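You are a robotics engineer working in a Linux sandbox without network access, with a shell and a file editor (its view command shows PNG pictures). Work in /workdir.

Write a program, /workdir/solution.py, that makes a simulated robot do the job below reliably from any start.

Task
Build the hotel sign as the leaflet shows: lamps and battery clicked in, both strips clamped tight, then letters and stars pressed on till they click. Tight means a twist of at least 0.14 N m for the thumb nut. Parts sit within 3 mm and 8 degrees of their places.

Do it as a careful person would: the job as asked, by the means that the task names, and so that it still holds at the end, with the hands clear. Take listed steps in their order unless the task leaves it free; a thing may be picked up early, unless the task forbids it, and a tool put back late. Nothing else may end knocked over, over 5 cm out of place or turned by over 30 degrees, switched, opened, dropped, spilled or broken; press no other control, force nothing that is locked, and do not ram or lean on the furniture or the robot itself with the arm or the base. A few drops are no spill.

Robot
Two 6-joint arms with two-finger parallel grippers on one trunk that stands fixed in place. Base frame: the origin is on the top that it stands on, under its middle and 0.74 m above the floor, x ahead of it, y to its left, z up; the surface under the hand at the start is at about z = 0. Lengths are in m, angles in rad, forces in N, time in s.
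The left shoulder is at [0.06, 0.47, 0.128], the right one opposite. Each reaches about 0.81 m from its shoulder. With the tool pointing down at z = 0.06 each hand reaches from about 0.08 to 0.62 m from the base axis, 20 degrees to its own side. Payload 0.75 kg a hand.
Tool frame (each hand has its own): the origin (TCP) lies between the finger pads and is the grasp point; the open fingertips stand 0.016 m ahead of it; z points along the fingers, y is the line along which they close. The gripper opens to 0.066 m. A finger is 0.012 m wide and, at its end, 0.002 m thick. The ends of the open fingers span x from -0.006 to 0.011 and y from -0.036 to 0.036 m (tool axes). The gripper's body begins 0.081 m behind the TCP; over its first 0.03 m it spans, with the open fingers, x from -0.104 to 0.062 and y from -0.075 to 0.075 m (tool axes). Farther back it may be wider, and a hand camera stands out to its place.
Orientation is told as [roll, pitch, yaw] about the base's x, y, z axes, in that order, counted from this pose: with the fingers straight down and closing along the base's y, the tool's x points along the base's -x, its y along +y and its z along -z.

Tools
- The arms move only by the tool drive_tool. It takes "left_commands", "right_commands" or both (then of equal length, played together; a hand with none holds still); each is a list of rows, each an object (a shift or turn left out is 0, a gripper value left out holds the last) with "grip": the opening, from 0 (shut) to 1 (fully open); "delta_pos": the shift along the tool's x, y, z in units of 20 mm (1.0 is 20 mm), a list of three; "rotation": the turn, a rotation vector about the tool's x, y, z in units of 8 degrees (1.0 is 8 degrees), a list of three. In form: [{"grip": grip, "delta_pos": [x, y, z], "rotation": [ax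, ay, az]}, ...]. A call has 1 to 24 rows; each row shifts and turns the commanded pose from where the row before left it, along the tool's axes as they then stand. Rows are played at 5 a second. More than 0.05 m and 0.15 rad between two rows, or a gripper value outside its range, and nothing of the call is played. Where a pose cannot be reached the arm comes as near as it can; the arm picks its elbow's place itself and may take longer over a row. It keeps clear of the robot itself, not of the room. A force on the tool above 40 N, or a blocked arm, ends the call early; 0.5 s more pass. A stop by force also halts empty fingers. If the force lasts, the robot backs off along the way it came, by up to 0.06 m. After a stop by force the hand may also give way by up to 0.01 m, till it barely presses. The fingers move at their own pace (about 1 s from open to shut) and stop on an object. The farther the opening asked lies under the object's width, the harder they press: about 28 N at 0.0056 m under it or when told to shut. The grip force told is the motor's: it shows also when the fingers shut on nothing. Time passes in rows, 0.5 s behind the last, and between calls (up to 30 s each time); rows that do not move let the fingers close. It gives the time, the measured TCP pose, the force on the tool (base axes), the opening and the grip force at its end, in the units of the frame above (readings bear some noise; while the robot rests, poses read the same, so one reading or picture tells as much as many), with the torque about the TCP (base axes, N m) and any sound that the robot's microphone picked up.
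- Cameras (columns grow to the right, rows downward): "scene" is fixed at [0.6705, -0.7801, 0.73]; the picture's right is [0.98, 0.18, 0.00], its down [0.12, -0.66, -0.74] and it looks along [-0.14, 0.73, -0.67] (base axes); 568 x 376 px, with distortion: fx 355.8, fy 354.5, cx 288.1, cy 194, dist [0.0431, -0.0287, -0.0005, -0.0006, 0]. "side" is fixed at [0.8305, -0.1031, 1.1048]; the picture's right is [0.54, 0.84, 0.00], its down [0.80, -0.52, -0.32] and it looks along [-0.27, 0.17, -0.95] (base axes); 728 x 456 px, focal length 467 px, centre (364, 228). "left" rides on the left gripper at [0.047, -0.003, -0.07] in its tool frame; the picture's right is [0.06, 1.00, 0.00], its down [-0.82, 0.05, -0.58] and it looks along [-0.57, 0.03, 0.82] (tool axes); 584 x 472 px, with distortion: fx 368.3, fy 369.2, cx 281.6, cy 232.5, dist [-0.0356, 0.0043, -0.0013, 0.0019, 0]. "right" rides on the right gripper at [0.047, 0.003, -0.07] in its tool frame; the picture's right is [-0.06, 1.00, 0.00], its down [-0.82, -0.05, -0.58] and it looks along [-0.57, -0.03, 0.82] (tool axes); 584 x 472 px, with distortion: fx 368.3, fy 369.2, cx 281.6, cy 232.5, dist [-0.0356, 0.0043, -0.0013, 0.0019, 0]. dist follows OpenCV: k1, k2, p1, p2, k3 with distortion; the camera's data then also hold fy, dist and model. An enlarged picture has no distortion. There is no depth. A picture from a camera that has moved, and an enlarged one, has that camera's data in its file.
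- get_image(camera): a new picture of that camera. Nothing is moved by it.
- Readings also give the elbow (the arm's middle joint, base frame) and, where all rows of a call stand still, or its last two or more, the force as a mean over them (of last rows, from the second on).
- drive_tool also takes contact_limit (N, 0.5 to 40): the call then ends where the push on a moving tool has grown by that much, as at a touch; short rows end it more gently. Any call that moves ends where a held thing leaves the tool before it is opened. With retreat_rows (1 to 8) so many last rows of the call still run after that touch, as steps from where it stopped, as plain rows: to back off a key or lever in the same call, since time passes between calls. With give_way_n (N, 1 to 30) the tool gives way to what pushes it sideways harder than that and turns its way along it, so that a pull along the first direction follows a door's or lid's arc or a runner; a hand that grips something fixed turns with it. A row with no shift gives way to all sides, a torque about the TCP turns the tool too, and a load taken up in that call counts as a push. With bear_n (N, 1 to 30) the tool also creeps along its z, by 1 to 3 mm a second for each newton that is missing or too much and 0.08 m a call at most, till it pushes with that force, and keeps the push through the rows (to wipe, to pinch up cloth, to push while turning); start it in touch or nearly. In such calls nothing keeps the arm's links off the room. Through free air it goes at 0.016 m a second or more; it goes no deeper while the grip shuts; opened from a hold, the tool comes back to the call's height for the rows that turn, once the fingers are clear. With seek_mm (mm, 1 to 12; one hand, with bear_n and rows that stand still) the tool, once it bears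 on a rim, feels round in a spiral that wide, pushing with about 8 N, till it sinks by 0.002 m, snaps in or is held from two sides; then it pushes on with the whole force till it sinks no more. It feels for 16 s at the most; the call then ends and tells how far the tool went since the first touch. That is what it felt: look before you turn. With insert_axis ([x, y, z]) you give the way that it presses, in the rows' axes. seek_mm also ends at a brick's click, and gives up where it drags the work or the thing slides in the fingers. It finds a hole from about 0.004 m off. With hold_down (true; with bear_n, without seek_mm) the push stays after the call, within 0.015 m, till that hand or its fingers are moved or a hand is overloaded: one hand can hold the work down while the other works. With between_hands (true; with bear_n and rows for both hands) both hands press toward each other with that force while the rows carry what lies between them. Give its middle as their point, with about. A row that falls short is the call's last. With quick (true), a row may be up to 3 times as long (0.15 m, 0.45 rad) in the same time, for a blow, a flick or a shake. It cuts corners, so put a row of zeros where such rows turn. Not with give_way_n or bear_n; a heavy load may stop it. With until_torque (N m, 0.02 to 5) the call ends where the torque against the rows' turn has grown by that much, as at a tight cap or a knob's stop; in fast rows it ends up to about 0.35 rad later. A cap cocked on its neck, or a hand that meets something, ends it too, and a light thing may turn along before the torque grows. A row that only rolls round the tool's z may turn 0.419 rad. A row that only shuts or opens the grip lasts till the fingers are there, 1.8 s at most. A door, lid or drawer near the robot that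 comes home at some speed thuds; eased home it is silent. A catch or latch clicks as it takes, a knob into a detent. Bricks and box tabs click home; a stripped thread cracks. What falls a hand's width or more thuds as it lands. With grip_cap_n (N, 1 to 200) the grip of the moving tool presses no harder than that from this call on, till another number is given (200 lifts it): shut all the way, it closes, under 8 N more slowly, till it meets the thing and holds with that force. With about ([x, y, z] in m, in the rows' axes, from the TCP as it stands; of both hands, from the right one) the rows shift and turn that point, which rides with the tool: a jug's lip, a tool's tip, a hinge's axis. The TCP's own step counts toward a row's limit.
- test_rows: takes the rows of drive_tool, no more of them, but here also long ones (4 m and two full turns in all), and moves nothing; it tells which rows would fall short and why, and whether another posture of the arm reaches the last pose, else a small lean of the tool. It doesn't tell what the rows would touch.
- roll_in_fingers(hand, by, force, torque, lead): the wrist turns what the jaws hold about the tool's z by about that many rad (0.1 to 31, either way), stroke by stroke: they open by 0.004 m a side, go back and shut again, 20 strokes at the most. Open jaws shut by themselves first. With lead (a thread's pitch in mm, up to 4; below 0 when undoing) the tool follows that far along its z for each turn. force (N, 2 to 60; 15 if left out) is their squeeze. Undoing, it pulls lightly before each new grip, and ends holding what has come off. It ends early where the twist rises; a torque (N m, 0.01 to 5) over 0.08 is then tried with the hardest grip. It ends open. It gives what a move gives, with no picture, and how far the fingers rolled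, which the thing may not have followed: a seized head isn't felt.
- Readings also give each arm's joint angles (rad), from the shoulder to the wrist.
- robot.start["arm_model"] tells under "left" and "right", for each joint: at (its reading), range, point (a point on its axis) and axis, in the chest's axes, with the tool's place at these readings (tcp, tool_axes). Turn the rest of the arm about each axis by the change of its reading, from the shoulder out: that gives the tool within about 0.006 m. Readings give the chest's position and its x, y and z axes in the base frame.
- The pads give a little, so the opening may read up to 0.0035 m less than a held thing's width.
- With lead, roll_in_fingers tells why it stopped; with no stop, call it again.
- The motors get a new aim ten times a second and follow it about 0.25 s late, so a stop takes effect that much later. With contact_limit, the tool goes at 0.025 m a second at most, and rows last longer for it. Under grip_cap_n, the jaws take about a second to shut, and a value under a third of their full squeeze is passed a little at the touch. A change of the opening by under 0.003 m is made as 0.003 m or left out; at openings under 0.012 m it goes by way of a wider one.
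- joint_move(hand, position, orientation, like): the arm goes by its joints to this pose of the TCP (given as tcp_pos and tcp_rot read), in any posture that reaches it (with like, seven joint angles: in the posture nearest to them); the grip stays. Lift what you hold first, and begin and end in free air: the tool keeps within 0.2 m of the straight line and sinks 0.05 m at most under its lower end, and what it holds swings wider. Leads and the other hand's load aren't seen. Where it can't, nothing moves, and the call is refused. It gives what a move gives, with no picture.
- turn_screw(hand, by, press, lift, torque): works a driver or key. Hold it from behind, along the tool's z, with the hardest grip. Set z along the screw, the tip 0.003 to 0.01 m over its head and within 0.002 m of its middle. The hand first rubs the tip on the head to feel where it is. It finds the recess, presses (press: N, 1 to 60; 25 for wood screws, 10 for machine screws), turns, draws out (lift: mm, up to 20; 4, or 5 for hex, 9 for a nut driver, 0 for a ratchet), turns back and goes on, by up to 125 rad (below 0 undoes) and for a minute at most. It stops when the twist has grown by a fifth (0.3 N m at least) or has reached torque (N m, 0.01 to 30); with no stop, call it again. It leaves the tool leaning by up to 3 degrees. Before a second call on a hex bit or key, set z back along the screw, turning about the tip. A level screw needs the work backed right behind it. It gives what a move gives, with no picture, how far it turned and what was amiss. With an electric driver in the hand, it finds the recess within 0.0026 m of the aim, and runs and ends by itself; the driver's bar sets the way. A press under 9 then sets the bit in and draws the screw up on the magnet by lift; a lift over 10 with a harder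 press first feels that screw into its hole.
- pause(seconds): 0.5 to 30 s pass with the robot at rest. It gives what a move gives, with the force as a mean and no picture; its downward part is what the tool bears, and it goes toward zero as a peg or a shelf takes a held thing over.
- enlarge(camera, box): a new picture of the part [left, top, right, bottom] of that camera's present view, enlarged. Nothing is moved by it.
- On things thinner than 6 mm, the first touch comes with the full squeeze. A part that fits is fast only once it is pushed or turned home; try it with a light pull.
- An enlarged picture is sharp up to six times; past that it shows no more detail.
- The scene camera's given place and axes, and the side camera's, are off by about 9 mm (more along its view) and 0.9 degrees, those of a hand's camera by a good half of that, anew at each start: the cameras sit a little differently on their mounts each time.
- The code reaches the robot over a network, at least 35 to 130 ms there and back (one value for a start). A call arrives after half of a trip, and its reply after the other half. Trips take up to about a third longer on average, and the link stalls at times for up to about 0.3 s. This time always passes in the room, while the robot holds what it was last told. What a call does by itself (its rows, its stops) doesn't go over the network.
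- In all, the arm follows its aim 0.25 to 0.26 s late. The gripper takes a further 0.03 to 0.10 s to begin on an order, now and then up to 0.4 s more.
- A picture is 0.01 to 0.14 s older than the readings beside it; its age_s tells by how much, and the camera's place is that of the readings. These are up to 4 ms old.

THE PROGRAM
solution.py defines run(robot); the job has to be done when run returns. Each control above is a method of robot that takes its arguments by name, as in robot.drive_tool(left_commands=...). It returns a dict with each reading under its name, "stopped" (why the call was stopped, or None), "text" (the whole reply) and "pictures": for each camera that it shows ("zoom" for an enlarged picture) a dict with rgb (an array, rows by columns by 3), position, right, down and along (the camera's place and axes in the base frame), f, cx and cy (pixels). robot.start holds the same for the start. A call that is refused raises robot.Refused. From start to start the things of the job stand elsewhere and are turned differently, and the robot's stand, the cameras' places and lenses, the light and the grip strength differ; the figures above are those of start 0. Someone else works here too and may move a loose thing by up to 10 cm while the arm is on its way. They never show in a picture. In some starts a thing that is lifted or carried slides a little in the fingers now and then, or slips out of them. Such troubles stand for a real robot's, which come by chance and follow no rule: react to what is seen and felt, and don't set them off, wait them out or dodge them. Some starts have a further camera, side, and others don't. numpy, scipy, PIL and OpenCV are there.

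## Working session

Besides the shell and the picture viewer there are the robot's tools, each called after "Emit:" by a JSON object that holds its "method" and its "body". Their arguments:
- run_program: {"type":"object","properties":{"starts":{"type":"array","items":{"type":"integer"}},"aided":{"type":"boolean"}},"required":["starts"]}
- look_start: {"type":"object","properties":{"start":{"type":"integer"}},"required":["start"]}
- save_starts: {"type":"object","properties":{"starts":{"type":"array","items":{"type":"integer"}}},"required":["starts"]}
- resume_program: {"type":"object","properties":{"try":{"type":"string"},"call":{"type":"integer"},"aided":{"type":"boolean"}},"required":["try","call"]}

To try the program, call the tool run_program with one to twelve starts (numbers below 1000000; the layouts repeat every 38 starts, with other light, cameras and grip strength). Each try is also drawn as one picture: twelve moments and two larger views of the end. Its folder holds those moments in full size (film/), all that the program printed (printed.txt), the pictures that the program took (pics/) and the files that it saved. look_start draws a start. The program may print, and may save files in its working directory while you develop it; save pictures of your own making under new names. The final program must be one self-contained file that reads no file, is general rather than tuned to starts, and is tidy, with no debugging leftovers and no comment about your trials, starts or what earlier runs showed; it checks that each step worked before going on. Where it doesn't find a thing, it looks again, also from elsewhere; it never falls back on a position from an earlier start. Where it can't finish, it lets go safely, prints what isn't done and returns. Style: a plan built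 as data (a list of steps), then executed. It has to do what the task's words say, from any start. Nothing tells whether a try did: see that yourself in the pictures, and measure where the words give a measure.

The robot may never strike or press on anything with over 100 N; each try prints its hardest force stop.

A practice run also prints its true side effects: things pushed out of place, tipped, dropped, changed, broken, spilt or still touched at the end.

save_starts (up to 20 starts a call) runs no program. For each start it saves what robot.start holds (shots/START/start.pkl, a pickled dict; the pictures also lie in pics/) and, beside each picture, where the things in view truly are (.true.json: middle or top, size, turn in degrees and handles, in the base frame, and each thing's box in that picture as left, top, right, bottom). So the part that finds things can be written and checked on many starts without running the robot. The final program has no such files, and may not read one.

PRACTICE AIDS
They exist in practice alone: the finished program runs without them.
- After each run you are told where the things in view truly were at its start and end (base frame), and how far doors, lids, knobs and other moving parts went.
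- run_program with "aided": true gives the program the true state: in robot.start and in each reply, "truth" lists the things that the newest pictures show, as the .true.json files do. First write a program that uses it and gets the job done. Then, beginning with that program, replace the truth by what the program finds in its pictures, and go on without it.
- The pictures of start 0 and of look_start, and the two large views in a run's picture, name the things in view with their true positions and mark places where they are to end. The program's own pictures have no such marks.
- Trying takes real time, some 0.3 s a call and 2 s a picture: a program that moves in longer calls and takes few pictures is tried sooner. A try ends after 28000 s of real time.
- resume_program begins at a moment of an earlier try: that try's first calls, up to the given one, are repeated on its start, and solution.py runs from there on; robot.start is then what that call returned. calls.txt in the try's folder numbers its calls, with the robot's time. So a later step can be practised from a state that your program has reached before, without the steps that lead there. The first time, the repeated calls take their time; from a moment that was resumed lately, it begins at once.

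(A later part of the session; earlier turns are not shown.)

```bash
cd /workdir && cat src/d_models.py src/e_hand.py
```

```text
# ---------------------------------------------------------------- the kit (mm; z = 0 is a thing's underside)

FLOOR, RIM, STRIP, BAR = 6.2, 22, 5, 8
ROW, END = 35, 131
LAMP_PLACES = ((-76, -ROW), (0, -ROW), (76, -ROW), (-30, ROW))
BATTERY_PLACE = (62, ROW)
LETTER_X = dict(zip("HOTEL", (-92, -46, 0, 46, 92)))
STAR_X = (-60, 0, 60)
BORNE = {"letter strip": list(LETTER_X.items()), "star strip": [("star", x) for x in STAR_X]}
OUTLINES = {
    "H": [(-17, -20), (-7, -20), (-7, -4.5), (7, -4.5), (7, -20), (17, -20),
          (17, 20), (7, 20), (7, 4.5), (-7, 4.5), (-7, 20), (-17, 20)],
    "O": box(-17, 17, -20, 20, 6),
    "T": [(-5, -20), (5, -20), (5, 10), (17, 10), (17, 20), (-17, 20), (-17, 10), (-5, 10)],
    "E": [(-17, -20), (17, -20), (17, -11), (-7, -11), (-7, -4.5), (12, -4.5),
          (12, 4.5), (-7, 4.5), (-7, 11), (17, 11), (17, 20), (-17, 20)],
    "L": [(-17, -20), (17, -20), (17, -10), (-7, -10), (-7, 20), (-17, 20)],
}
PINS = {
    "letter strip": [(x, y, 2.5) for x, y in ((-104, 0), (-80, 0), (-58, 0), (-34, 0), (0, 15), (0, -13),
                                              (34, 12), (34, -12), (80, 12), (101, -15))],
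    "star strip": [(x, 0, 4) for x in STAR_X],
}
O_HOLE = box(-7, 7, -11, 11)[::-1]
LETTERING = (
    [(-25.7, -5), (-18, -5), (-18, -3), (-23.1, -3), (-23.1, 5), (-25.7, 5)],
    [(-17.2, -5), (-9, -5), (-9, -3), (-14.7, -3), (-14.7, -0.8), (-9.5, -0.8), (-9.5, 1), (-14.7, 1),
     (-14.7, 3), (-9.1, 3), (-9.1, 5), (-17.2, 5)],
    [(-8, -5), (-3, -5), (-0.3, -3.7), (1, -1.2), (1, 1.2), (-0.3, 3.7), (-3, 5), (-8, 5)],
    [(-5.5, 3), (-3.2, 2.9), (-1.7, 1.2), (-1.7, -1.2), (-3.2, -2.9), (-5.5, -3)],
    [(9, -5.2), (11.5, -4.3), (12.6, -1.8), (11.6, 0.9), (8, 1.8), (12, 2.8), (9.3, 5.1), (6.4, 3.8),
     (5.2, 0), (6.3, -4)],
    [(20, -5), (22.7, -5), (26.1, 5), (23.6, 5), (21.4, -2.6), (19.1, 5), (16.6, 5)],
)


def case_shape():
    s = Shape(3).prism(box(-142, 142, -61, 61), 6, RIM, DARK, crease=0.2, foot=0.5, weight=0.4)
    for side in (-1, 1):
        channel = box(-121, 121, ROW * side - 22, ROW * side + 22)
        s.prism(channel[::-1], FLOOR, RIM, DARK, crease=0.3, foot=0).mark(channel, FLOOR, LIGHT)
        for y in (ROW * side - 6, ROW * side + 6):
            s.mark(box(-118, 118, y - 1.5, y + 1.5), FLOOR, ORANGE)
    for (x, y), half in [(p, 12) for p in LAMP_PLACES] + [(BATTERY_PLACE, 19)]:
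        for k in (-half, half):
            s.prism(ring(x + k, y, 2.5, 10), FLOOR, FLOOR + 6, DARK, crease=0, step=1)
    for outline in LETTERING:
        s.mark(outline, RIM, LIGHT, step=1)
    for x in (-END, END):
        s.prism(ring(x, 0, 2.9, 10), RIM, 46.5, LIGHT, step=1.5)
        for y in (-ROW, ROW):
            s.prism(ring(x, y, 2.5, 10), RIM, 35, ANY, weight=0.5, step=1.5)
    return s


def letter_shape(letter):
    """The glossy sides mirror what a letter stands on, so its top edges count most."""
    s = Shape(1.2, bevel=0.24 * (letter != "O"))
    for outline in [OUTLINES[letter]] + [O_HOLE] * (letter == "O"):
        s.prism(outline, 0, 14, RED, crease=1, foot=0.45)
    return s


def lamp_shape(colour):
    s = Shape(1.2).prism(box(-21, 21, -9, 9, 3), 0, 12.7, colour).sockets([(-12, 0, 2.4), (12, 0, 2.4)])
    for x in (-13, 0, 13):
        s.prism(ring(x, 0, 3.8, 16), 12.7, 13.3, YELLOW, crease=0)
    return s


def battery_shape():
    s = Shape(1.2).prism(box(-28, 28, -14, 14, 3), 0, 15, (-0.55, 0, 0.85))
    for row in s.rows:
        row[12:15] *= abs(row[0]) > 8.2 * MM
    for k in (-1, 1):
        s.edge((8.2 * k, -14, 15), (8.2 * k, 14, 15), UP, (-k, 0, 0), BLUE, printed=True)
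    return s.sockets([(-19, 0, 2.4), (19, 0, 2.4)])


def bar_shape(colour, hole):
    s = Shape(1.5).prism(box(-10, 10, -58, 58), 0, BAR, colour)
    for y in (-ROW, 0, ROW):
        s.mark(ring(0, y, 3.5, 16), BAR, hole)
    return s


def printed(s, kind, x, z):
    """Add to a shape the print that shows where a letter or a star goes."""
    if kind == "star":
        return s.mark(ring(x, 0, 19.8, 10, 9.8), z, (0.8, 0.5, -0.3), step=1.2)
    for outline in (O_HOLE, box(-17, 17, -20, 20)) if kind == "O" else (OUTLINES[kind],):
        s.mark(np.array(outline) + (x, 0), z, PINK, step=1.5)
    return s


def strip_shape(kind, colour, hole):
    s = Shape(2).prism(box(-141, 141, -25, 25), 0, STRIP, colour)
    for x in (-END, END):
        s.mark(ring(x, 0, 3.4, 16), STRIP, hole)
    for part, x in BORNE[kind]:
        printed(s, part, x, STRIP)
    return s


def board_shape(rails=()):
    s = Shape(5).prism(box(-150, 150, -125, 125), 0, 6, (0.8, 0.1, -0.9), crease=0, foot=0.3)
    for x, y in rails:
        s.solid(box(x - 5, x + 5, -120, y), 16)
    return s


def leaflet_shape():
    """The card in its own plane: its rim and its two large pictures of the sign."""
    s, middle, scale = Shape(3).solid(box(0, 1, 0, 1), 0), np.array([101.4, 46.4]), 0.568
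    s.mark(box(-210, 210, 0, 297), 0, LIGHT, step=6).mark(box(33, 168.7, 40.4, 78.8), 0, DARK)
    s.mark([(-161, 62), (-47, 41.7), (-35.5, 62.5), (-153, 82.2)], 0, DARK)
    s.edge((-174.4, 38.4, 0), (-44.5, 13.4, 0), UP, (-0.19, -0.98, 0), DARK, printed=True)
    for letter, x in LETTER_X.items():
        s.mark(middle + scale * (np.array(OUTLINES[letter]) + (x, -ROW)), 0, (0, -0.7, -0.7), weight=0.3)
    for x in STAR_X:
        s.mark(middle + scale * ring(x, ROW, 20, 10, 10), 0, ORANGE, weight=0.3)
    return s


def finger_shape(opening):
    """The edges of the two fingers in the tool's frame; the opening is in mm."""
    s = Shape(1).solid(box(0, 1, 0, 1), -1000)
    for k in (-1, 1):
        front, back, heel, ridge = ((x, k * (opening / 2 + y), z) for x, y, z in FINGER)
        s.edge(front, back, -UP, (0, -k, 0), DARK, printed=True, step=0.7)
        s.edge(back, heel, -UP, (0, -k, 0), DARK, printed=True)
        s.edge(front, ridge, -UP, (1, 0, 0), DARK, printed=True)
    return s.done()


RAILED = ("letter strip", "star strip", "bar")
ON_TRAY = RAILED + ("battery", "nut")
TRAY = board_shape(((-110, 120), (-25, 120), (100, 20))).done()
FINGER = ((9.2, 0, 15.5), (-1.1, 0, 15.5), (-15, 3.65, -25), (15.1, 14.1, -15))
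TIP = np.array([4.0, 0, 15.5]) * MM
SHAPES = {
    "case": case_shape().done(),
    "leaflet": leaflet_shape().done(),
    "board": board_shape().done(),
    "lamp": lamp_shape(WHITE).done(),
    "battery": battery_shape().done(),
    "letter strip": strip_shape("letter strip", WHITE, DARK).done(),
    "star strip": strip_shape("star strip", BLUE, ANY).done(),
    "bar": bar_shape(WHITE, DARK).done(),
    "nut": Shape(1).prism(ring(0, 0, 10.9, 24), 0, 14, DARK).mark(ring(0, 0, 3.5, 16), 14, ANY).done(),
    "star": Shape(1.2, bevel=0.14).prism(ring(0, 0, 19, 10, 9.5), 0, 12, ANY, crease=1).done(),
    **{letter: letter_shape(letter).done() for letter in OUTLINES},
}
PRINTS = {kind: printed(Shape(1).solid(box(0, 1, 0, 1), 0), kind, 0, 0).done() for kind in (*OUTLINES, "star")}

# Bars and lamps are bright while they lie, but may look dark under the gripper.
HANDLED = {**SHAPES, "bar": bar_shape(ANY, ANY).done(), "lamp": lamp_shape(ANY).done()}


# ---------------------------------------------------------------- arms

OPEN, CLEAR = 66 * MM, 0.075
JOINTS = [0, 1, 3, 4, 5, 6]
LOW = np.array([-3.0, -1.0, 0.16, -3.0, 0.25, -3.0])
HIGH = np.array([3.0, 1.39, 2.5, 3.0, 2.17, 3.0])
STRETCHED = 0.52  # With the elbow straighter than this, small steps up or down come out as leaps.
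STIFFNESS, FRICTION = np.array([80.0, 230, 400, 25, 100, 8]), 8.0
CREEP = np.array([[0, 0, -4.7, 0, 0.5, 0], [0, 0, 6.1, 2.2, 3.5, 2.8], [0, 0, -1.3, -1.0, -0.9, -1.2]]) * 0.001
SLACK = np.array([[-2, -45, -10, -2, -4, -3], [2, -6, 2, 2, 4, 3]]) * 0.001


def tool_at(tip, yaw, lean=0.0):
    """The tool's frame with the fingertips at tip; a lean above 0 swings the camera overhead."""
    R = rz(yaw) @ DOWN @ ry(lean)
    return frame(R, np.asarray(tip, float) - R @ TIP)


def above(T, height):
    """The tool drawn back from T: straight up at first, then along its fingers."""
    return shifted(T, UP * height - max(height - 0.03, 0) * T[..., :3, 2] * (1, 1, 0))


def hovering(T, point):
    """The tool drawn back from T to the height for travelling, with this point still in its camera's view."""
    T = above(T, CLEAR)
    ahead, way = max(apply(inv(T), point)[0] - 0.01, 0), T[:3, 0] * (1, 1, 0)
    return shifted(T, ahead * way / (way @ way))


def gripper_points():
    """Points on the shut gripper, the finger that each rides on, and the margin that it stands for."""
    rows = []
    for z in (15.5, 11, 6, 0, -7, -15, -25, -38, -52, -66):
        back = 15.5 - z
        for x in np.linspace(-1.1 - 0.34 * back, 9.2 + 0.2 * back, 3):
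            rows += [(x, k * (2.2 + 0.39 * back), z, k, (back > 12) + 2 * (back > 35)) for k in (-1, 1)]
    rows += [(x, 0, 15.5, k, 0) for x in (-1.1, 9.2) for k in (-1, 1)]
    rows += [(x, y, -81, 0, 4) for x in np.linspace(-104, 62, 8) for y in np.linspace(-75, 75, 7)]
    rows += [(x, y, -58, 0, 3) for x in (40, 52, 64) for y in (-22, -8, 8, 22)]
    rows = np.array(rows)
    return rows[:, :3] * MM, rows[:, 3:4], rows[:, 4].astype(int)


GRIPPER = gripper_points()


class Hand:
    """An arm. q is what its joints read, aim what they were told, and error what has to be
    added to q to give the tool's true pose; lag is how far they stay behind going down and up."""

    def __init__(self, robot, name):
        self.robot, self.name = robot, name
        model, picture = robot.start["arm_model"][name], robot.start["pictures"][name]
        point, chest = np.array(model["point"]), UP * robot.start["chest position"][2]
        self.shoulder = point[1] + chest
        self.links = norm(point[3] - point[1]), norm(point[5] - point[3]), norm(model["tcp"] - point[5])
        q = self.ik(frame(np.array(model["tool_axes"]).T, model["tcp"] + chest))
        self.zero = q - np.array(model["at"])[JOINTS] * self.signs(q, model)
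        self.sign = self.signs(q, model)
        self.heard = ""
        self.read(robot.start)
        self.aim, self.way, self.synced = self.q.copy(), np.zeros(6), False
        self.lag = SLACK.copy()
        self.error, self.side = np.zeros(6), np.sign(self.shoulder[1])
        self.load, self.hold, self.held, self.support, self.parked = None, None, 0.0, 0.0, False
        self.mount = self.find_mount(picture)

    def signs(self, q, model):
        axes = self.jacobian(q)[3:].T @ self.fk(q)[:3, :3].T
        return np.sign((axes * np.array(model["axis"])[JOINTS]).sum(1))

    def find_mount(self, picture):
        """The camera's true place on the gripper, from where the fingers show in its picture."""
        told = inv(self.tcp) @ View.told(picture)
        view = View(picture, told)
        view.rgb = 16 * np.sqrt(np.maximum(view.rgb, 0))
        fit = view.track(finger_shape(self.width / MM), np.eye(4), carry(spread(6, 0.35), inv(told)))
        return inv(fit.pose) @ told

    def read(self, reply):
        name = self.name
        self.reply = reply
        turn = Rotation.from_euler("xyz", reply[name + "_tcp_rot"]).as_matrix()
        self.tcp = frame(turn @ DOWN, reply[name + "_tcp_pos"])
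        self.q = self.zero + self.sign * np.array(reply[name + "_joint angles"])[JOINTS]
        self.width = reply[name + "_width"]
        self.force = np.array(reply.get(name + "_mean force", reply[name + "_force"]))
        self.torque = reply[name + "_moment"][2]
        self.heard += reply.get("heard", "")

    # kinematics

    def ik(self, T, bent=0.0):
        a, b, c = self.links
        x, y, z = np.moveaxis(T[..., :3, 3] - c * T[..., :3, 2] - self.shoulder, -1, 0)
        waist, out = np.arctan2(y, x), np.hypot(x, y)
        elbow = np.arccos(np.clip((out ** 2 + z ** 2 - a * a - b * b) / (2 * a * b), -1, math.cos(bent)))
        shoulder = np.arctan2(out, z) - np.arctan2(b * np.sin(elbow), a + b * np.cos(elbow))
        M = ry(-shoulder - elbow) @ rz(-waist) @ T[..., :3, :3]
        return stack(waist, shoulder, elbow, np.arctan2(M[..., 1, 2], M[..., 0, 2]),
                     np.arccos(np.clip(M[..., 2, 2], -1, 1)), np.arctan2(M[..., 2, 1], -M[..., 2, 0]))

    def fk(self, q):
        a, b, c = self.links
        q = np.moveaxis(q, -1, 0)
        upper = rz(q[0]) @ ry(q[1])
        fore = upper @ ry(q[2])
        R = fore @ rz(q[3]) @ ry(q[4]) @ rz(q[5])
        return frame(R, self.shoulder + a * upper[..., 2] + b * fore[..., 2] + c * R[..., 2])

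    def spheres(self, q):
        """Middles and radii of spheres that enclose the arm's links."""
        upper = rz(q[..., 0]) @ ry(q[..., 1])
        elbow = self.shoulder + self.links[0] * upper[..., 2]
        knee = self.shoulder + 0.3 * (upper @ ry(-math.atan2(0.06, 0.3)))[..., 2]
        wrist = elbow + self.links[1] * (upper @ ry(q[..., 2]))[..., 2]
        tool = self.fk(q)
        chain = ((self.shoulder, knee, np.linspace(0.4, 1, 11), 0.034), (knee, elbow, (0.5, 1), 0.05),
                 (elbow, wrist, (0.08, 0.16), 0.045), (elbow, wrist, np.linspace(0.25, 1, 10), 0.036),
                 (wrist, tool[..., :3, 3], (0.15, 0.3, 0.45), 0.04))
        middles = [a + t * (b - a) for a, b, steps, _ in chain for t in steps]
        return np.stack(middles, -2), np.array([r for _, _, steps, r in chain for _ in steps])

    def jacobian(self, q):
        T = self.fk(q)
        return np.array([offset(T, moved) / 1e-5 for moved in self.fk(q + 1e-5 * np.eye(6))]).T

    def joints_for(self, T):
        return np.clip(self.ik(T, LOW[2] + self.error[2]) - self.error, LOW, HIGH)

    def strain(self, T):
        """How badly a pose suits the arm: 0 at ease, about 1 nearly stretched, infinite out of reach."""
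        exact = self.ik(T)
        q = exact - self.error
        room = np.minimum(np.minimum(q - LOW, HIGH - q).min(-1), exact[..., 2] - 0.15)
        cost = 3 * np.maximum(0.9 - exact[..., 2], 0) ** 2 + 6 * np.maximum(STRETCHED - exact[..., 2], 0)
        return np.where(room > 0, cost + 8 * np.maximum(0.12 - room, 0), np.inf)

    @property
    def pose(self):
        return self.fk(self.q + self.error)

    @property
    def tip(self):
        return apply(self.pose, TIP)

    # moving

    def jump(self, q):
        """Go by the joints; this also sets anew what they were told. Left to itself, the arm may take
        a roundabout way when the wrist has far to roll, so then it is led."""
        if abs(q[5] - self.aim[5]) > 2.8 and self.play([q])["stopped"]:
            return self.reply
        T, way = self.fk(q), np.where(q == self.aim, self.way, np.sign(q - self.aim))
        reading = np.zeros(7)
        reading[JOINTS] = (q - self.zero) * self.sign
        turn = Rotation.from_matrix(T[:3, :3] @ DOWN).as_euler("xyz")
        try:
            self.read(self.robot.joint_move(hand=self.name, position=T[:3, 3].tolist(),
                                            orientation=turn.tolist(), like=reading.tolist()))
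        except self.robot.Refused:
            return self.play([q])
        self.aim, self.way, self.synced = q.copy(), way, not self.reply["stopped"]
        return self.reply

    def play(self, aims, grip=None, **options):
        """Send the joints through these aims, in as many rows as that takes."""
        rows, last = [], self.aim
        for aim in aims:
            most = 0.4 if np.array_equal(aim[:5], last[:5]) else 0.13
            for count in range(1, 200):
                poses = self.fk(np.linspace(last, aim, count + 1))
                steps = np.array(list(map(offset, poses, poses[1:])))
                if (np.linalg.norm(steps.reshape(-1, 2, 3), axis=2) < (0.04, most)).all() \
                        and np.abs(aim - last).max() < 0.4 * count:
                    break
            for step in steps:
                step = (step / np.repeat([0.02, 8 * DEG], 3)).round(6).tolist()
                rows.append({"delta_pos": step[:3], "rotation": step[3:]})
                if grip is not None:
                    rows[-1]["grip"] = float(np.clip(grip / OPEN, 0, 1))
            self.way = np.where(np.abs(aim - last) > 0.0005, np.sign(aim - last), self.way)
            last = aim
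        self.aim = np.array(last)
        for i in range(0, len(rows), 24):
            self.read(self.robot.drive_tool(**{self.name + "_commands": rows[i:i + 24]}, **options))
            if self.reply["stopped"]:
                self.aim, self.synced = self.q + self.lag.mean(0), False
                break
        return self.reply

    def glide(self, *poses, step=0.03, grip=None):
        """Move the tool along straight lines through these poses, making up for the joints' friction."""
        before, path = self.q, [self.q]
        for start, end in zip((self.pose,) + poses, poses):
            d = offset(start, end)
            count = math.ceil(max(norm(d[:3]) / step, norm(d[3:]) / 0.1) - 1e-6)
            path += [self.joints_for(start @ nudge(d * (i + 1) / count)) for i in range(count)]
        aims, lag = [], self.aim - self.q
        for a, b in zip(path, path[1:]):
            lag = np.where(np.abs(b - a) * len(path) < 0.001, lag, np.where(b > a, self.lag[1], self.lag[0]))
            aims.append(b + lag)
        self.play(aims, grip)
        moved = self.q[1] - before[1]
        if self.synced and abs(moved) > 0.003 and moved * (path[-1] - path[-2])[1] > 0:
            way = int(moved > 0)
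            self.lag[way, 1] += 0.5 * np.clip(self.aim[1] - self.q[1] - self.lag[way, 1], -0.008, 0.008)

    def levers(self, point):
        """How each joint shifts a point that rides with the tool, and turns the tool (base axes)."""
        J, T = self.jacobian(self.q + self.error), self.pose
        turn = T[:3, :3] @ J[3:]
        return np.vstack([T[:3, :3] @ J[:3] - skew(point - T[:3, 3]) @ turn, turn])

    def inch(self, point, shift, turn=0.0):
        """Shift a point that rides with the tool and turn the tool about the upright, by the wrist and,
        for height, the elbow: waist and shoulder stick too much for small steps, so they are left at rest."""
        ways = [0, 1, 2, 5] if abs(shift[2]) > 2 * MM else [0, 1, 5]
        step, lag = np.zeros(6), self.aim - self.q
        step[-len(ways):] = np.linalg.solve(self.levers(point)[ways, -len(ways):], np.r_[shift, 0, 0, turn][ways])
        creep = CREEP[0] + CREEP[1] * np.sign(step) + CREEP[2] * self.way + 0.37 * lag
        lag = np.where(np.abs(step) > 0.001, creep, lag)
        aim = self.q + step + np.r_[self.lag.mean(0)[:2], lag[2:]]
        return self.play([aim, aim])

    def sink(self, point, depth):
        """Lower a point that rides with the tool by the shoulder alone; so it keeps to one arc, whatever it meets."""
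        step, aims = -depth / self.levers(point)[2, 1], np.tile(self.aim, (3, 1))
        aims[:, 1] = self.q[1] + self.lag[int(step > 0), 1] + (0, step, step)
        return self.play(aims)

    def rub(self, wrist):
        """Send the wrist's first two joints through these angles while the shoulder bears down lightly."""
        aims = np.tile(self.aim, (len(wrist), 1))
        aims[:, 1], aims[:, 3:5] = self.q[1] + self.lag[1, 1] + 0.009, wrist
        return self.play(aims)

    def bear(self, point, force, turn):
        """Tell the joints what it takes to meet this force at a point that rides with the tool, and to turn
        the tool about that point. A part of the force goes into the big joints' friction and spares the wrist."""
        J, share = self.levers(point), np.repeat([1, max(1 - FRICTION / norm(force), 0)], 3)
        aim = self.q + self.lag.mean(0) + np.linalg.solve(J, np.r_[0, 0, 0, turn]) - J[:3].T @ force * share / STIFFNESS
        count = math.ceil(norm(offset(self.fk(self.aim), self.fk(aim))[:3]) / 0.01)
        return self.play(list(np.linspace(self.aim, aim, count + 1)[1:]) + [aim] * 3)

    def roll(self, angle, point, **options):
        """Turn the last joint to this angle; the wrist keeps this point of the tool in its place."""
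        aims = np.tile(self.aim, (2 + int(abs(angle - self.aim[5]) / 0.125), 1))
        aims[:, 5] = np.linspace(self.aim[5], angle, len(aims))
        swing = apply(self.fk(aims), [point])[:, 0] - apply(self.fk(self.aim), point)
        aims[:, 3:5] -= np.linalg.solve(self.levers(apply(self.pose, point))[:2, 3:5], swing.T[:2]).T
        return self.play(list(aims[1:]) + [aims[-1]] * 2, **options)

    def grip(self, opening):
        self.play([self.aim], opening)

    def spread(self):
        if self.width < OPEN - 4 * MM:
            self.grip(OPEN)

    def look(self):
        reply = self.robot.get_image(camera=self.name)
        self.heard += reply.get("heard", "")
        view = View(reply["pictures"][self.name], self.pose @ self.mount)
        front, back, heel, ridge = np.array(FINGER) + (0, self.width / MM / 2, 0)
        outline = np.array([ridge + (ridge - front) * 0.6, front, back, heel + (heel - back) * 0.5])
        for k in (-1, 1):
            uv, side = view.pixels(outline * (MM, k * MM, MM), self.pose), view.c[0] + k * 2000
            cv2.fillPoly(view.free, [np.round(np.vstack([uv, (side, 2000), (side, uv[0, 1])])).astype(np.int32)], 0)
        view.free = cv2.erode(view.free, np.ones((5, 5)))
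        return view


class Calibration:
    """Learns the errors of both arms' joints from their views of the case, which lies level."""

    def __init__(self, hands):
        self.state, self.doubt, self.known = np.zeros(15), np.zeros((15, 15)), False
        self.part = {hand: slice(6 * i, 6 * i + 6) for i, hand in enumerate(hands)}
        self.last = {hand: hand.q for hand in hands}
        for hand, own in self.part.items():
            hand.error = self.state[own]
            J = hand.jacobian(hand.ik(tool_at((0.42, 0.55 * hand.shoulder[1], 0.05), 0)))[:3]
            self.doubt[own, own] = np.linalg.inv(np.eye(6) / (3 * DEG) ** 2 + J.T @ J / (6 * MM) ** 2)

    def learn(self, hand, view, fit, moved):
        """Take in one fit of the case, set the view's camera right and return the case's pose."""
        seen, own = inv(view.camera) @ fit.pose, self.part[hand]
        self.doubt[own, own] += np.eye(6) * (0.0008 + 0.004 * norm(hand.q - self.last[hand])) ** 2
        self.doubt[12:, 12:] += np.diag(moved * np.array([MM, MM, DEG / 3])) ** 2
        self.last[hand], noise = hand.q, 6 * fit.cov + spread(0.3, 0.15)

        def miss(x):
            return offset(hand.fk(hand.q + x[own]) @ hand.mount @ seen, flat(x[12], x[13], 0, x[14]))

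        for fresh in (not self.known, True):
            start, doubt = self.state.copy(), self.doubt.copy()
            if fresh:
                start[12:], doubt[12:], doubt[:, 12:] = np.r_[fit.pose[:2, 3], yaw_of(fit.pose)], 0, 0
                doubt[12:, 12:] = np.diag([0.1, 0.1, 1.0]) ** 2
            x = start
            for _ in range(3):
                r = miss(x)
                H = np.array([(miss(x + 1e-5 * e) - r) / 1e-5 for e in np.eye(15)]).T
                r = r + H @ (start - x)
                S = np.linalg.inv(H @ doubt @ H.T + noise)
                x = start - doubt @ H.T @ S @ r
            if r @ S @ r < 25:
                self.state[:], self.doubt, self.known = x, doubt - doubt @ H.T @ S @ H @ doubt, True
                break
        view.camera = hand.pose @ hand.mount
        return view.camera @ seen

    def unsure(self, hand, T):
        """Covariance of the pose T of a thing at rest as this hand's camera will find it."""
        J, own = hand.jacobian(hand.q + hand.error), self.part[hand]
        return carry(J @ self.doubt[own, own] @ J.T, inv(hand.pose) @ T)
```

```bash
cd /workdir && cat src/f_world.py src/g_scout.py
```

```text
# ---------------------------------------------------------------- what stands where

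AREA = (0.10, 0.80, -0.72, 0.68)
COUNT = {"case": 1, "leaflet": 1, "board": 2, "star strip": 1, "letter strip": 1, "bar": 2,
         "battery": 1, "nut": 2, "lamp": 4, **dict.fromkeys("HOTEL", 1), "star": 3}
SYMMETRY = {"board": 2, "bar": 2, "battery": 2, "lamp": 2, "H": 2, "O": 2, "star": 5, "nut": 6}
LOOKALIKES = {"case": ((0, math.pi),), "star strip": ((0, math.pi), (0.06, 0), (-0.06, 0))}
FURNITURE = ("case", "leaflet", "board")
MARGINS = (1, 2, 4, 7, 11, 14)
LEVEL = spread((3, 3, 1.5), (0.7, 0.7, 4))
TOPPLED = 60 * DEG


def leaning(x, y, yaw):
    """The frame of the leaflet with the middle of its lower edge at x, y."""
    return flat(x, y, 3 * MM, yaw) @ frame(rz(TURN / 4) @ rx(60 * DEG))


def level(T, z=None):
    return flat(*T[:2, 3], T[2, 3] if z is None else z, yaw_of(T))


def lies_of(kind):
    """How a thing may be turned after a fall."""
    rolls = np.array((90,) if kind == "nut" else (25, 48) if kind in RAILED[:2] else (40, 90)) * DEG
    rolls = np.r_[rolls, -rolls] if SYMMETRY.get(kind, 1) % 2 else rolls
    lies = rx(rolls) if kind == "nut" else np.concatenate([rx(rolls), ry(rolls)])
    return [lie for lie in lies if np.ptp(SHAPES[kind].point @ lie[2]) < 0.056]


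class Thing:
    def __init__(self, kind, pose):
        self.kind, self.pose, self.origin, self.shape, self.misses = kind, pose, pose, HANDLED[kind], 0

    @property
    def middle(self):
        return apply(self.pose, UP * self.shape.top / 2)

    def hull(self, view):
        return cv2.convexHull(view.pixels(self.shape.point, self.pose).astype(np.float32))


class Relief:
    """The height of everything on the table, on a grid of 1 mm, widened by each of the margins."""

    STEP = 0.25 * MM

    def __init__(self, things):
        self.corner = np.array(AREA[::2])
        size = np.round((np.array(AREA[1::2]) - self.corner) / MM).astype(int)
        height = np.zeros(size[::-1], np.float32)
        for thing in things:
            T, shape = thing.pose, thing.shape
            if tilt_of(T) < 5 * DEG:
                M = np.c_[T[:2, :2] * shape.CELL, T[:2, :2] @ shape.corner + T[:2, 3] - self.corner] / MM
                layer = cv2.warpAffine(shape.height, M, tuple(size), flags=cv2.INTER_NEAREST, borderValue=-1)
                np.maximum(height, layer + np.float32(T[2, 3]), out=height)
            elif thing.kind != "leaflet":
                P = apply(T, shape.point)
                hull = cv2.convexHull(np.round((P[:, :2] - self.corner) / MM).astype(np.int32))
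                np.maximum(height, cv2.fillConvexPoly(np.zeros_like(height), hull, P[:, 2].max()), out=height)
        height = cv2.convertScaleAbs(height, alpha=1 / self.STEP)
        self.maps = np.array([height] + [cv2.dilate(height, disc(r)) for r in MARGINS])
        self.leaflets = [inv(t.pose) for t in things if t.kind == "leaflet"]

    def height(self, P, margin=-1):
        j, i = np.moveaxis(np.round((P[..., :2] - self.corner) / MM).astype(int), -1, 0)
        return self.STEP * self.maps[margin + 1, i.clip(0, self.maps.shape[1] - 1), j.clip(0, self.maps.shape[2] - 1)]

    def from_leaflet(self, P):
        gap = np.full(P.shape[:-1], np.inf)
        for T in self.leaflets:
            local = apply(T, P)
            gap = np.minimum(gap, np.linalg.norm(local - local.clip((-0.21, 0, -0.01), (0.21, 0.297, 0)), axis=-1))
        return gap

    def gaps(self, hand, T, opening):
        """How far the gripper stays above the table's things, with three margins, and how far
        gripper and arm stay from the leaflet."""
        points, finger, margin = GRIPPER
        P = apply(T, points) + finger * (T[:, :3, 1] * np.reshape(opening, (-1, 1)) / 2)[:, None]
        bottom = P[..., 2] - np.take(MARGINS, margin) * 0.4 * MM
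        over = [(bottom - self.height(P, np.minimum(margin + k, 5))).min(-1) for k in range(3)]
        middles, radii = hand.spheres(hand.ik(T))
        beside = np.minimum(self.from_leaflet(P).min(-1) - 5 * MM, (self.from_leaflet(middles) - radii).min(-1))
        return over, beside

    def cost(self, hand, T, opening, wary=6 * MM):
        """How awkward each of these poses of the tool is; infinite where it can't be taken."""
        shape = T.shape[:-2]
        T, opening = T.reshape(-1, 4, 4), np.broadcast_to(opening, shape).ravel()
        cost = hand.strain(T)
        reached = np.flatnonzero(np.isfinite(cost))
        for part in (reached[i:i + 300] for i in range(0, len(reached), 300)):
            over, beside = self.gaps(hand, T[part], opening[part])
            extra = 0.5 * (over[1] < -MM) + 0.3 * (over[2] < -MM) + 40 * np.maximum(wary + 0.015 - beside, 0)
            cost[part] += np.where((over[0] < -MM) | (beside < wary), np.inf, extra)
        return cost.reshape(shape)


class World:
    def __init__(self):
        self.things, self.built, self.reliefs = [], [], {}

    def of(self, kind):
        return [t for t in self.things if t.kind == kind]

    def build(self, built):
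        """Note which parts are on the case, each with its seat."""
        self.built, shape = built, case_shape()
        for kind, seat in built:
            shape.add(SHAPES[kind], seat, round(seat[1, 3] / MM / ROW) * (kind not in ("lamp", "battery")))
            for x, y, radius in PINS.get(kind, ()):
                shape.solid(ring(x, y + seat[1, 3] / MM, radius), RIM + STRIP + 7)
        self.of("case")[0].shape = shape.done()

    def mark_tray(self):
        """The board that the strips lie on has rails."""
        for board in self.of("board"):
            for strip in self.of("star strip"):
                x, y, _ = apply(inv(board.pose), strip.pose[:3, 3])
                if abs(x) < 0.15 and abs(y) < 0.125 and board.shape is not TRAY:
                    board.shape, board.pose = TRAY, board.pose @ flat(0, 0, 0, math.pi * (y > 0))

    def relief(self, *without):
        things = [t for t in self.things if t not in without]
        key = tuple((t.shape, t.pose.round(3).tobytes()) for t in things)
        relief = self.reliefs.pop(key, None) or Relief(things)
        self.reliefs = dict(list(self.reliefs.items())[-3:] + [(key, relief)])
        return relief

    def ground(self):
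        return self.relief(*(t for t in self.things if t.kind not in FURNITURE))

    def floor(self, kind, T):
        """The height at which a thing of this kind comes to lie at T."""
        if kind in FURNITURE:
            return 0.0
        P = apply(T, SHAPES[kind].point)
        return float(np.percentile(self.ground().height(P if kind in RAILED else (P + 3 * T[:3, 3]) / 4), 97))

    def settle(self, view, kind, T, cov):
        """Fit a loose thing that is near T as one that lies level, or else tilted or on its side."""
        shape = SHAPES[kind]
        if kind == "leaflet":
            return view.track(shape, T, cov + spread(2, 1))
        pivot, eye = flat(0, 0, -shape.top), view.camera[:3, 3]
        ray = apply(T, UP * shape.top / 2) + UP * shape.top / 2 - eye
        rest = level(T)
        for _ in range(2):
            z = self.floor(kind, rest)
            rest = flat(*(eye + ray * (z + shape.top - eye[2]) / ray[2])[:2], z, yaw_of(T))
        fit = view.track(shape, rest, cov + carry(LEVEL, pivot), 2)
        tilted = tilt_of(T) > 5 * DEG
        if kind in FURNITURE or not 0.25 * (not tilted) <= fit.support < (0.75 if kind in RAILED[:2] else 0.9):
            return fit
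        others, tilting = [], spread((2, 2, 3), (*np.minimum(0.6 / shape.high[::-1], 12), 4))
        if tilt_of(T) > TOPPLED:
            others.append(view.track(shape, T, carry(cov + LEVEL, inv(level(T)) @ T), 3))
        else:
            if tilted or fit.support < 0.7 or self.uneven(kind, fit.pose):
                others += [view.track(shape, S, cov + carry(tilting, pivot), 3) for S in [fit.pose] + [T] * tilted]
            for k in (-1, 1) * (kind in ("lamp", "battery")):
                roll = frame(rx(k * TURN / 4), (0, k * shape.top / 2, shape.high[1]))
                others.append(view.track(shape, level(fit.pose, z) @ roll, carry(cov + LEVEL + spread(2, 0), roll), 3))
        others = [f for f in others
                  if f.evidence > 1.15 * fit.evidence and tilt_of(f.pose) > 5 * DEG and f.pose[2, 3] > -5 * MM]
        return max(others, key=lambda f: f.support + 0.04 * f.pose[:3, 2] @ T[:3, 2], default=fit)

    def uneven(self, kind, T):
        """Whether there is an edge or another thing here that a thing could be propped on."""
        size = norm(SHAPES[kind].high)
        others = (t for t in self.things if t.kind not in FURNITURE)
        beside = any(0.012 < norm(t.pose[:2, 3] - T[:2, 3]) < size + min(norm(t.shape.high), 0.03) for t in others)
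        return beside or np.ptp(self.ground().height(apply(T, SHAPES[kind].point * 1.4))) > 2 * MM

    def guesses(self, view, kind, shape=None, fallen=False):
        """Places in a picture where a thing of this kind may be, each with a score."""
        shape = shape or SHAPES[kind]
        if kind == "leaflet":
            plans = (Plan(view, leaning(x, 0, a * DEG), (-0.6, 0.6, -0.15, 0.4), 4 * MM)
                     for x, a in zip(*every((0.26, 0.29, 0.32, 0.35, 0.38), (-14, 0, 14))))
            found = [g for plan in plans for g in plan.search(shape, 0, np.arange(-9, 10, 3) * DEG, 1, 100)]
            return [(s, leaning(*(T[:3, 3] - T[:3, 1] * (T[2, 3] - 3 * MM) / T[2, 1])[:2], yaw_of(T) - TURN / 4))
                    for s, T in sorted(found, key=lambda g: -g[0])[:3]]
        radius, span = norm(shape.high - shape.low) / 2, TURN / (1 if fallen else SYMMETRY.get(kind, 1))
        cell, points = (1.5 * MM, 50) if radius < 0.1 else (4 * MM, 110)
        yaws = np.linspace(0, span, math.ceil(span * radius / (2.5 * cell)), endpoint=False)
        if fallen:
            return [g for z in (13 * MM, 36 * MM) for lie in lies_of(kind)
                    for g in view.plan(z, AREA, cell).search(shape, lie[2, 2] * shape.top / 2, yaws, 2, points, lie)]
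        z, height = {"case": (14 * MM, 14 * MM), "board": (6 * MM, 6 * MM)}.get(kind, (19 * MM, shape.top))
        return view.plan(z, AREA, cell).search(shape, height, yaws, 8, points)

    def find(self, views, wanted, doubt=spread(0, 0), anywhere=False):
        """Look in these pictures for so many more things of each kind, and note them. What may lie
        anywhere may have fallen, also onto the case."""
        guesses, kinds = [], [kind for kind in wanted if wanted[kind] > 0]
        for view in views:
            view.seeming = self.lookalikes(view, kinds) if anywhere else []
            guesses += [(score, kind, fallen, view, T) for kind in kinds for fallen in range(1 + anywhere)
                        for score, T in self.guesses(view, kind, fallen=fallen)
                        if score > 0.3 and not self.taken(view, kind, T, anywhere)]
            view.plans.clear()
        fits, tried = [], Counter()
        for score, kind, fallen, view, T in sorted(guesses, key=lambda g: -g[0]):
            if tried[kind, fallen] < 4 + 3 * wanted[kind]:
                tried[kind, fallen] += 1
                fit = self.settle(view, kind, T, doubt + fallen * spread(4, 2))
                for x, yaw in () if fallen and fit.support < 0.55 else LOOKALIKES.get(kind, ()):
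                    other = self.settle(view, kind, fit.pose @ flat(x, 0, 0, yaw), doubt)
                    fit = other if other.support > fit.support and other.evidence > 0.7 * fit.evidence else fit
                whole = fit.share > 0.3 if kind in FURNITURE else fit.share > 0.6 and not self.sunk(kind, fit.pose)
                if fit.support > 0.6 and whole:
                    fits.append((fit.support * min(fit.share, 1) ** 0.35 * fit.evidence ** 0.15, kind, view, fit))
        wanted, found = dict(wanted), []
        for _, kind, view, fit in sorted(fits, key=lambda f: -f[0]):
            if wanted[kind] > 0 and not self.taken(view, kind, fit.pose, anywhere):
                wanted[kind] -= 1
                found.append(Thing(kind, fit.pose))
                self.things.append(found[-1])
        return found

    def verify(self, views, thing):
        """Correct the pose of a loose thing from a picture, or forget the thing if it doesn't show there."""
        for view in views:
            fit = self.settle(view, thing.kind, thing.pose, spread((4, 4, 2.5), (0.5, 0.5, 2)))
            if fit.support > 0.55 and fit.share > 0.2:
                thing.pose = fit.pose
                return True
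        self.things.remove(thing)
        return False

    def doubtful(self, view):
        """The loose things that a picture should show but doesn't."""
        shown = [t for t in self.things if t.kind not in ("case", "leaflet") and view.looks_down_on(t.middle)
                 and view.usable(view.pixels(t.shape.point, t.pose)).mean() > (0.4 if t.kind == "board" else 0.8)]
        return [t for t in shown if self.settle(view, t.kind, t.pose, spread(2, 2)).support < 0.55]

    def sunk(self, kind, T):
        """Whether a thing at T would be inside the table or the case."""
        P = apply(T, SHAPES[kind].point)
        return T[2, 3] < -8 * MM or np.median(self.ground().height(P) - P[:, 2]) > 4 * MM

    def lookalikes(self, view, kinds):
        """What seem to be loose things of these kinds on the case: those that are built in, and bare prints."""
        case = self.of("case")[0]
        things = [Thing(kind, case.pose @ seat) for kind, seat in self.built if kind in kinds]
        prints = [(kind, seat @ flat(x * MM, 0, STRIP * MM)) for base, seat in self.built
                  for kind, x in BORNE.get(base, ()) if kind in kinds]
        seen = prints and view.track(case.shape, case.pose, spread((3, 3, 1), (0.5, 0.5, 1)))
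        for kind, place in prints:
            fit = view.fit(PRINTS[kind], seen.pose @ place, spread((0.8, 0.8, 0.3), (0.2, 0.2, 0.5)), (3, 2))
            if seen.support < 0.5 or fit.share < 0.7 or fit.support > 0.72:
                things.append(Thing(kind, case.pose @ above(place, -SHAPES[kind].top)))
        return things

    def taken(self, view, kind, T, anywhere):
        """Whether something known already shows where this thing would be, or the room behind the table."""
        uv = tuple(view.pixels(UP * SHAPES[kind].top, T))
        if kind in ("case", "leaflet"):
            return False
        if kind == "board":
            return any(norm(t.pose[:3, 3] - T[:3, 3]) < 0.25 for t in self.things if t.kind in ("board", "case"))
        others = [t for t in self.things if t.kind != "board" and not (anywhere and t.kind == "case")]
        others += [t for t in view.seeming if t.kind == kind]
        covered = any(cv2.pointPolygonTest(t.hull(view), uv, True) > -4 for t in others)
        return covered or not view.looks_down_on(T[:3, 3])


# ---------------------------------------------------------------- getting about and looking round

class Trouble(Exception):
    """Something did not go as it should; the step may be tried again."""


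class OutOfReach(Trouble):
    """The case has to stand elsewhere for this step."""


# Views of the case (distance, slant, turn), and of each side of the table (x, y, distance).
CASE_VIEWS = ((0.25, 30, 0.9), (0.22, 45, 0), (0.25, 30, -0.9), (0.3, 15, 1.6), (0.3, 15, -1.6))
LOOKOUTS = ((0.52, 0.30, 0.42), (0.60, 0.18, 0.30), (0.60, 0.40, 0.30), (0.53, 0.50, 0.33), (0.40, 0.38, 0.30),
            (0.40, 0.14, 0.30))


class Scout:
    """Moves the hands through free air and keeps the picture of the world up to date."""

    def __init__(self, robot):
        self.robot, self.world = robot, World()
        self.hands = self.left, self.right = Hand(robot, "left"), Hand(robot, "right")
        self.calibration = Calibration(self.hands)
        self.expected = dict(COUNT)

    @property
    def case(self):
        return self.world.of("case")[0]

    def missing(self, *kinds):
        return {kind: self.expected[kind] - len(self.world.of(kind)) for kind in kinds or self.expected}

    # moving

    def headroom(self, hand, path):
        """The least room that a hand and its load have along a path of joint angles."""
        relief = self.world.relief(hand.load)
        q = np.vstack([np.linspace(a, b, 4 + int(14 * np.abs(b - a).max())) for a, b in zip(path, path[1:])])
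        T = hand.fk(q + hand.error)
        over, beside = relief.gaps(hand, T, hand.width)
        room = np.minimum(over[2] - 0.012, beside - 0.006)
        if hand.load:
            P = apply(T @ hand.hold, hand.load.shape.point[::7])
            room = np.minimum(room, np.minimum(P[..., 2] - relief.height(P, 5), relief.from_leaflet(P)).min(-1) - 0.012)
        return room.min() - min(room[0], room[-1], 0)

    def travel(self, hand, T):
        """Take a hand to T by its joints, raising the arm on the way as far as is needed."""
        for other in self.hands:
            if other is not hand:
                self.park(other)
        self.swing(hand, T)

    def swing(self, hand, T):
        self.rise(hand)
        start, goal, paths = hand.q, hand.joints_for(T), []
        for lift in (0, 0.08, 0.16, 0.3, 0.5):
            up = np.array([0, -lift, 0, 0, 0, 0])
            paths += [[start, goal]] if not lift else [[start, goal + up, goal], [start, start + up, goal],
                                                        [start, start + up, goal + up, goal]]
        for q in max(paths, key=lambda path: min(self.headroom(hand, path), -1e-4))[1:]:
            q, hand.parked = np.clip(q, LOW, HIGH), False
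            if hand.jump(q + hand.lag.mean(0))["stopped"] and norm(hand.q - q) > 0.1:
                raise Trouble("the arm was stopped on its way")

    def rise(self, hand, height=CLEAR):
        start, way = hand.pose, height - hand.tip[2]
        if way > 0.008:
            hand.glide(above(start, min(way, 0.03)), above(start, way))

    def park(self, hand):
        if not hand.parked:
            self.swing(hand, tool_at((0.37, 0.45 * hand.side, 0.22), hand.side * -0.3))
            hand.parked = True

    # looking

    def viewpoint(self, hand, point, distance, slant=0.0, heading=None):
        """A pose from which the hand's camera has this point in its view."""
        yaw, lean, far = every(np.arange(24) * 15 * DEG, np.arange(-15, 41, 5) * DEG, (1, 1.2, 1.5))
        T = tool_at((0, 0, 0), yaw, lean)
        camera = T @ hand.mount
        ray = camera[:, :3, :3] @ unit(np.array([0, -0.1, 1]))
        T = shifted(T, np.asarray(point) - (distance * far)[:, None] * ray - camera[:, :3, 3])
        cost = 3 * np.abs(np.arccos(-ray[:, 2]) - slant) + 4 * (far - 1) + 0.2 * np.abs(hand.ik(T) - hand.q).max(1)
        cost += 0.4 * self.world.relief().cost(hand, T, OPEN, 0.025)
        cost += np.where(apply(T, TIP[None])[:, 0, 2] < CLEAR, np.inf, 0)
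        if heading is not None:
            cost += 2 * np.abs(wrap(yaw - heading))
        return T[cost.argmin()] if np.isfinite(cost.min()) else None

    def peek(self, hand, point, distance, slant=0.0, heading=None):
        """Go and take a picture of a point; a list with that picture, or an empty one."""
        T = self.viewpoint(hand, point, distance, slant, heading)
        if T is None:
            return []
        self.travel(hand, T)
        hand.spread()
        return [hand.look()]

    def see_case(self, hand, view, doubt=spread((3, 3, 0.5), (0.3, 0.3, 1)), moved=1.5, anew=True):
        """Find the case in a picture, anew if it isn't where it was, and learn from it. It may have
        been moved by about so many mm."""
        case = self.case
        unsure = self.calibration.unsure(hand, case.pose)
        fit = view.track(case.shape, case.pose, doubt + unsure)
        if anew and fit.support < 0.62:
            starts = [case.pose] + [T for _, T in self.world.guesses(view, case.kind, case.shape)[:3]]
            starts += [T @ flat(0, 0, 0, math.pi) for T in starts[1:]]
            wide = spread((8, 8, 1), (0.3, 0.3, 3)) + unsure
            fits = [view.track(case.shape, level(T, 0), wide) for T in starts]
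            other = max(fits, key=lambda f: f.support * f.share ** 0.3)
            fit = other if other.support > max(fit.support + 0.08, 0.6) else fit
        if fit.support < (0.5 if anew else 0.38):
            return None
        seen = self.calibration.learn(hand, view, fit, moved)
        case.pose = level(seen, 0)
        return seen

    def calibrate(self, hand):
        heading = math.atan2(*(self.case.pose[:3, 3] - hand.shoulder)[1::-1])
        seen = 0
        for distance, slant, turn in CASE_VIEWS:
            if seen < 3:
                for view in self.peek(hand, self.case.pose[:3, 3], distance, slant * DEG, heading + turn * hand.side):
                    seen += self.see_case(hand, view, moved=0) is not None
        if seen < 2:
            raise Trouble(f"the {hand.name} hand's camera can't make out the case")

    def find_case(self):
        for hand in (self.right, self.left):
            for y in (-0.04, -0.16, 0.08):
                for view in self.peek(hand, (0.52, y, 0), 0.36, 20 * DEG):
                    if self.world.find([view], {"case": 1}, spread((5, 5, 8), (4, 4, 0))):
                        return self.see_case(hand, view, spread(8, 3))
        raise Trouble("the case is nowhere to be seen")

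    def find_leaflet(self, hand):
        """The arms pass close over the leaflet's corners, so its place has to be known well."""
        world = self.world
        rough = world.of("leaflet")
        middle = np.mean([apply(t.pose, (0, 0.06, 0)) for t in rough], 0)
        for shift in (0, 0.12, -0.12):
            views = self.peek(hand, middle + (0, shift, 0), 0.36, 15 * DEG)
            if world.find(views, {"leaflet": 1}, spread((10, 4, 4), 1.5)):
                world.things = [t for t in world.things if t not in rough]
                return

    def find_all(self, views, anywhere=False):
        world = self.world
        for view in views:
            for leaflet in world.of("leaflet"):
                view.hide(leaflet.hull(view))
        world.find(views, self.missing("board"), spread((3, 3, 1), 1))
        world.find(views, self.missing(*RAILED[:2]), spread((3, 3, 8), 0), anywhere)
        world.mark_tray()
        world.find(views, {kind: n for kind, n in self.missing().items() if kind not in FURNITURE}, anywhere=anywhere)

    def nearer(self, point):
        return min(self.hands, key=lambda hand: norm(point - hand.shoulder))

    def confirm(self, thing):
        """Look at a thing from near by; tells whether it is there."""
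        distance = 0.15 + norm(thing.shape.high)
        return self.world.verify(self.peek(self.nearer(thing.middle), thing.middle, distance, 20 * DEG), thing)

    def seek(self, place, distance, slant, anywhere):
        """Look at a place for missing things. What is no longer seen there, or is seen anew, gets a closer look."""
        world = self.world
        for view in self.peek(self.nearer(place), place, distance, slant):
            for thing in world.doubtful(view) if anywhere else ():
                self.confirm(thing)
            known = list(world.things)
            self.find_all([view], anywhere)
            for thing in [t for t in world.things if t not in known]:
                self.confirm(thing)

    def hunt(self, kind, near, tries, anywhere):
        """Look for a missing thing from ever more places, beginning with those near a point."""
        places = [np.r_[near[:2], 0]] + list(stack(*every((0.3, 0.42, 0.54, 0.66), np.arange(-0.54, 0.55, 0.12)), 0))
        for k, place in enumerate(sorted(places, key=lambda p: norm(p - places[0]))[:tries]):
            if self.missing(kind)[kind] > 0:
                self.seek(place, 0.25, 27 * DEG * (k % 2), anywhere)

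    def home(self, kind):
        """The middle of the board on which a kind is handed out."""
        kin = [t.origin[:3, 3] for t in self.world.things if (t.kind in ON_TRAY) == (kind in ON_TRAY)]
        places = [t.pose[:3, 3] for t in self.world.of("board")] or [self.case.pose[:3, 3]]
        return max(places, key=lambda place: sum(norm(p - place) < 0.18 for p in kin))

    def survey(self):
        world = self.world
        if not world.find([View(self.robot.start["pictures"]["scene"])], {"leaflet": 1}, spread((12, 8, 8), 2)):
            world.things += [Thing("leaflet", leaning(x, y, 0)) for x in (0.29, 0.35) for y in (-0.17, 0.17)]
        self.find_case()
        views = []
        for hand in (self.right, self.left):
            self.calibrate(hand)
            if hand is self.right:
                self.find_leaflet(hand)
            views += [view for x, y, distance in LOOKOUTS for view in self.peek(hand, (x, y * hand.side, 0), distance)]
        self.find_all(views)
        for kind in self.expected:
            if kind not in FURNITURE:
                self.hunt(kind, self.home(kind), 10, False)
```

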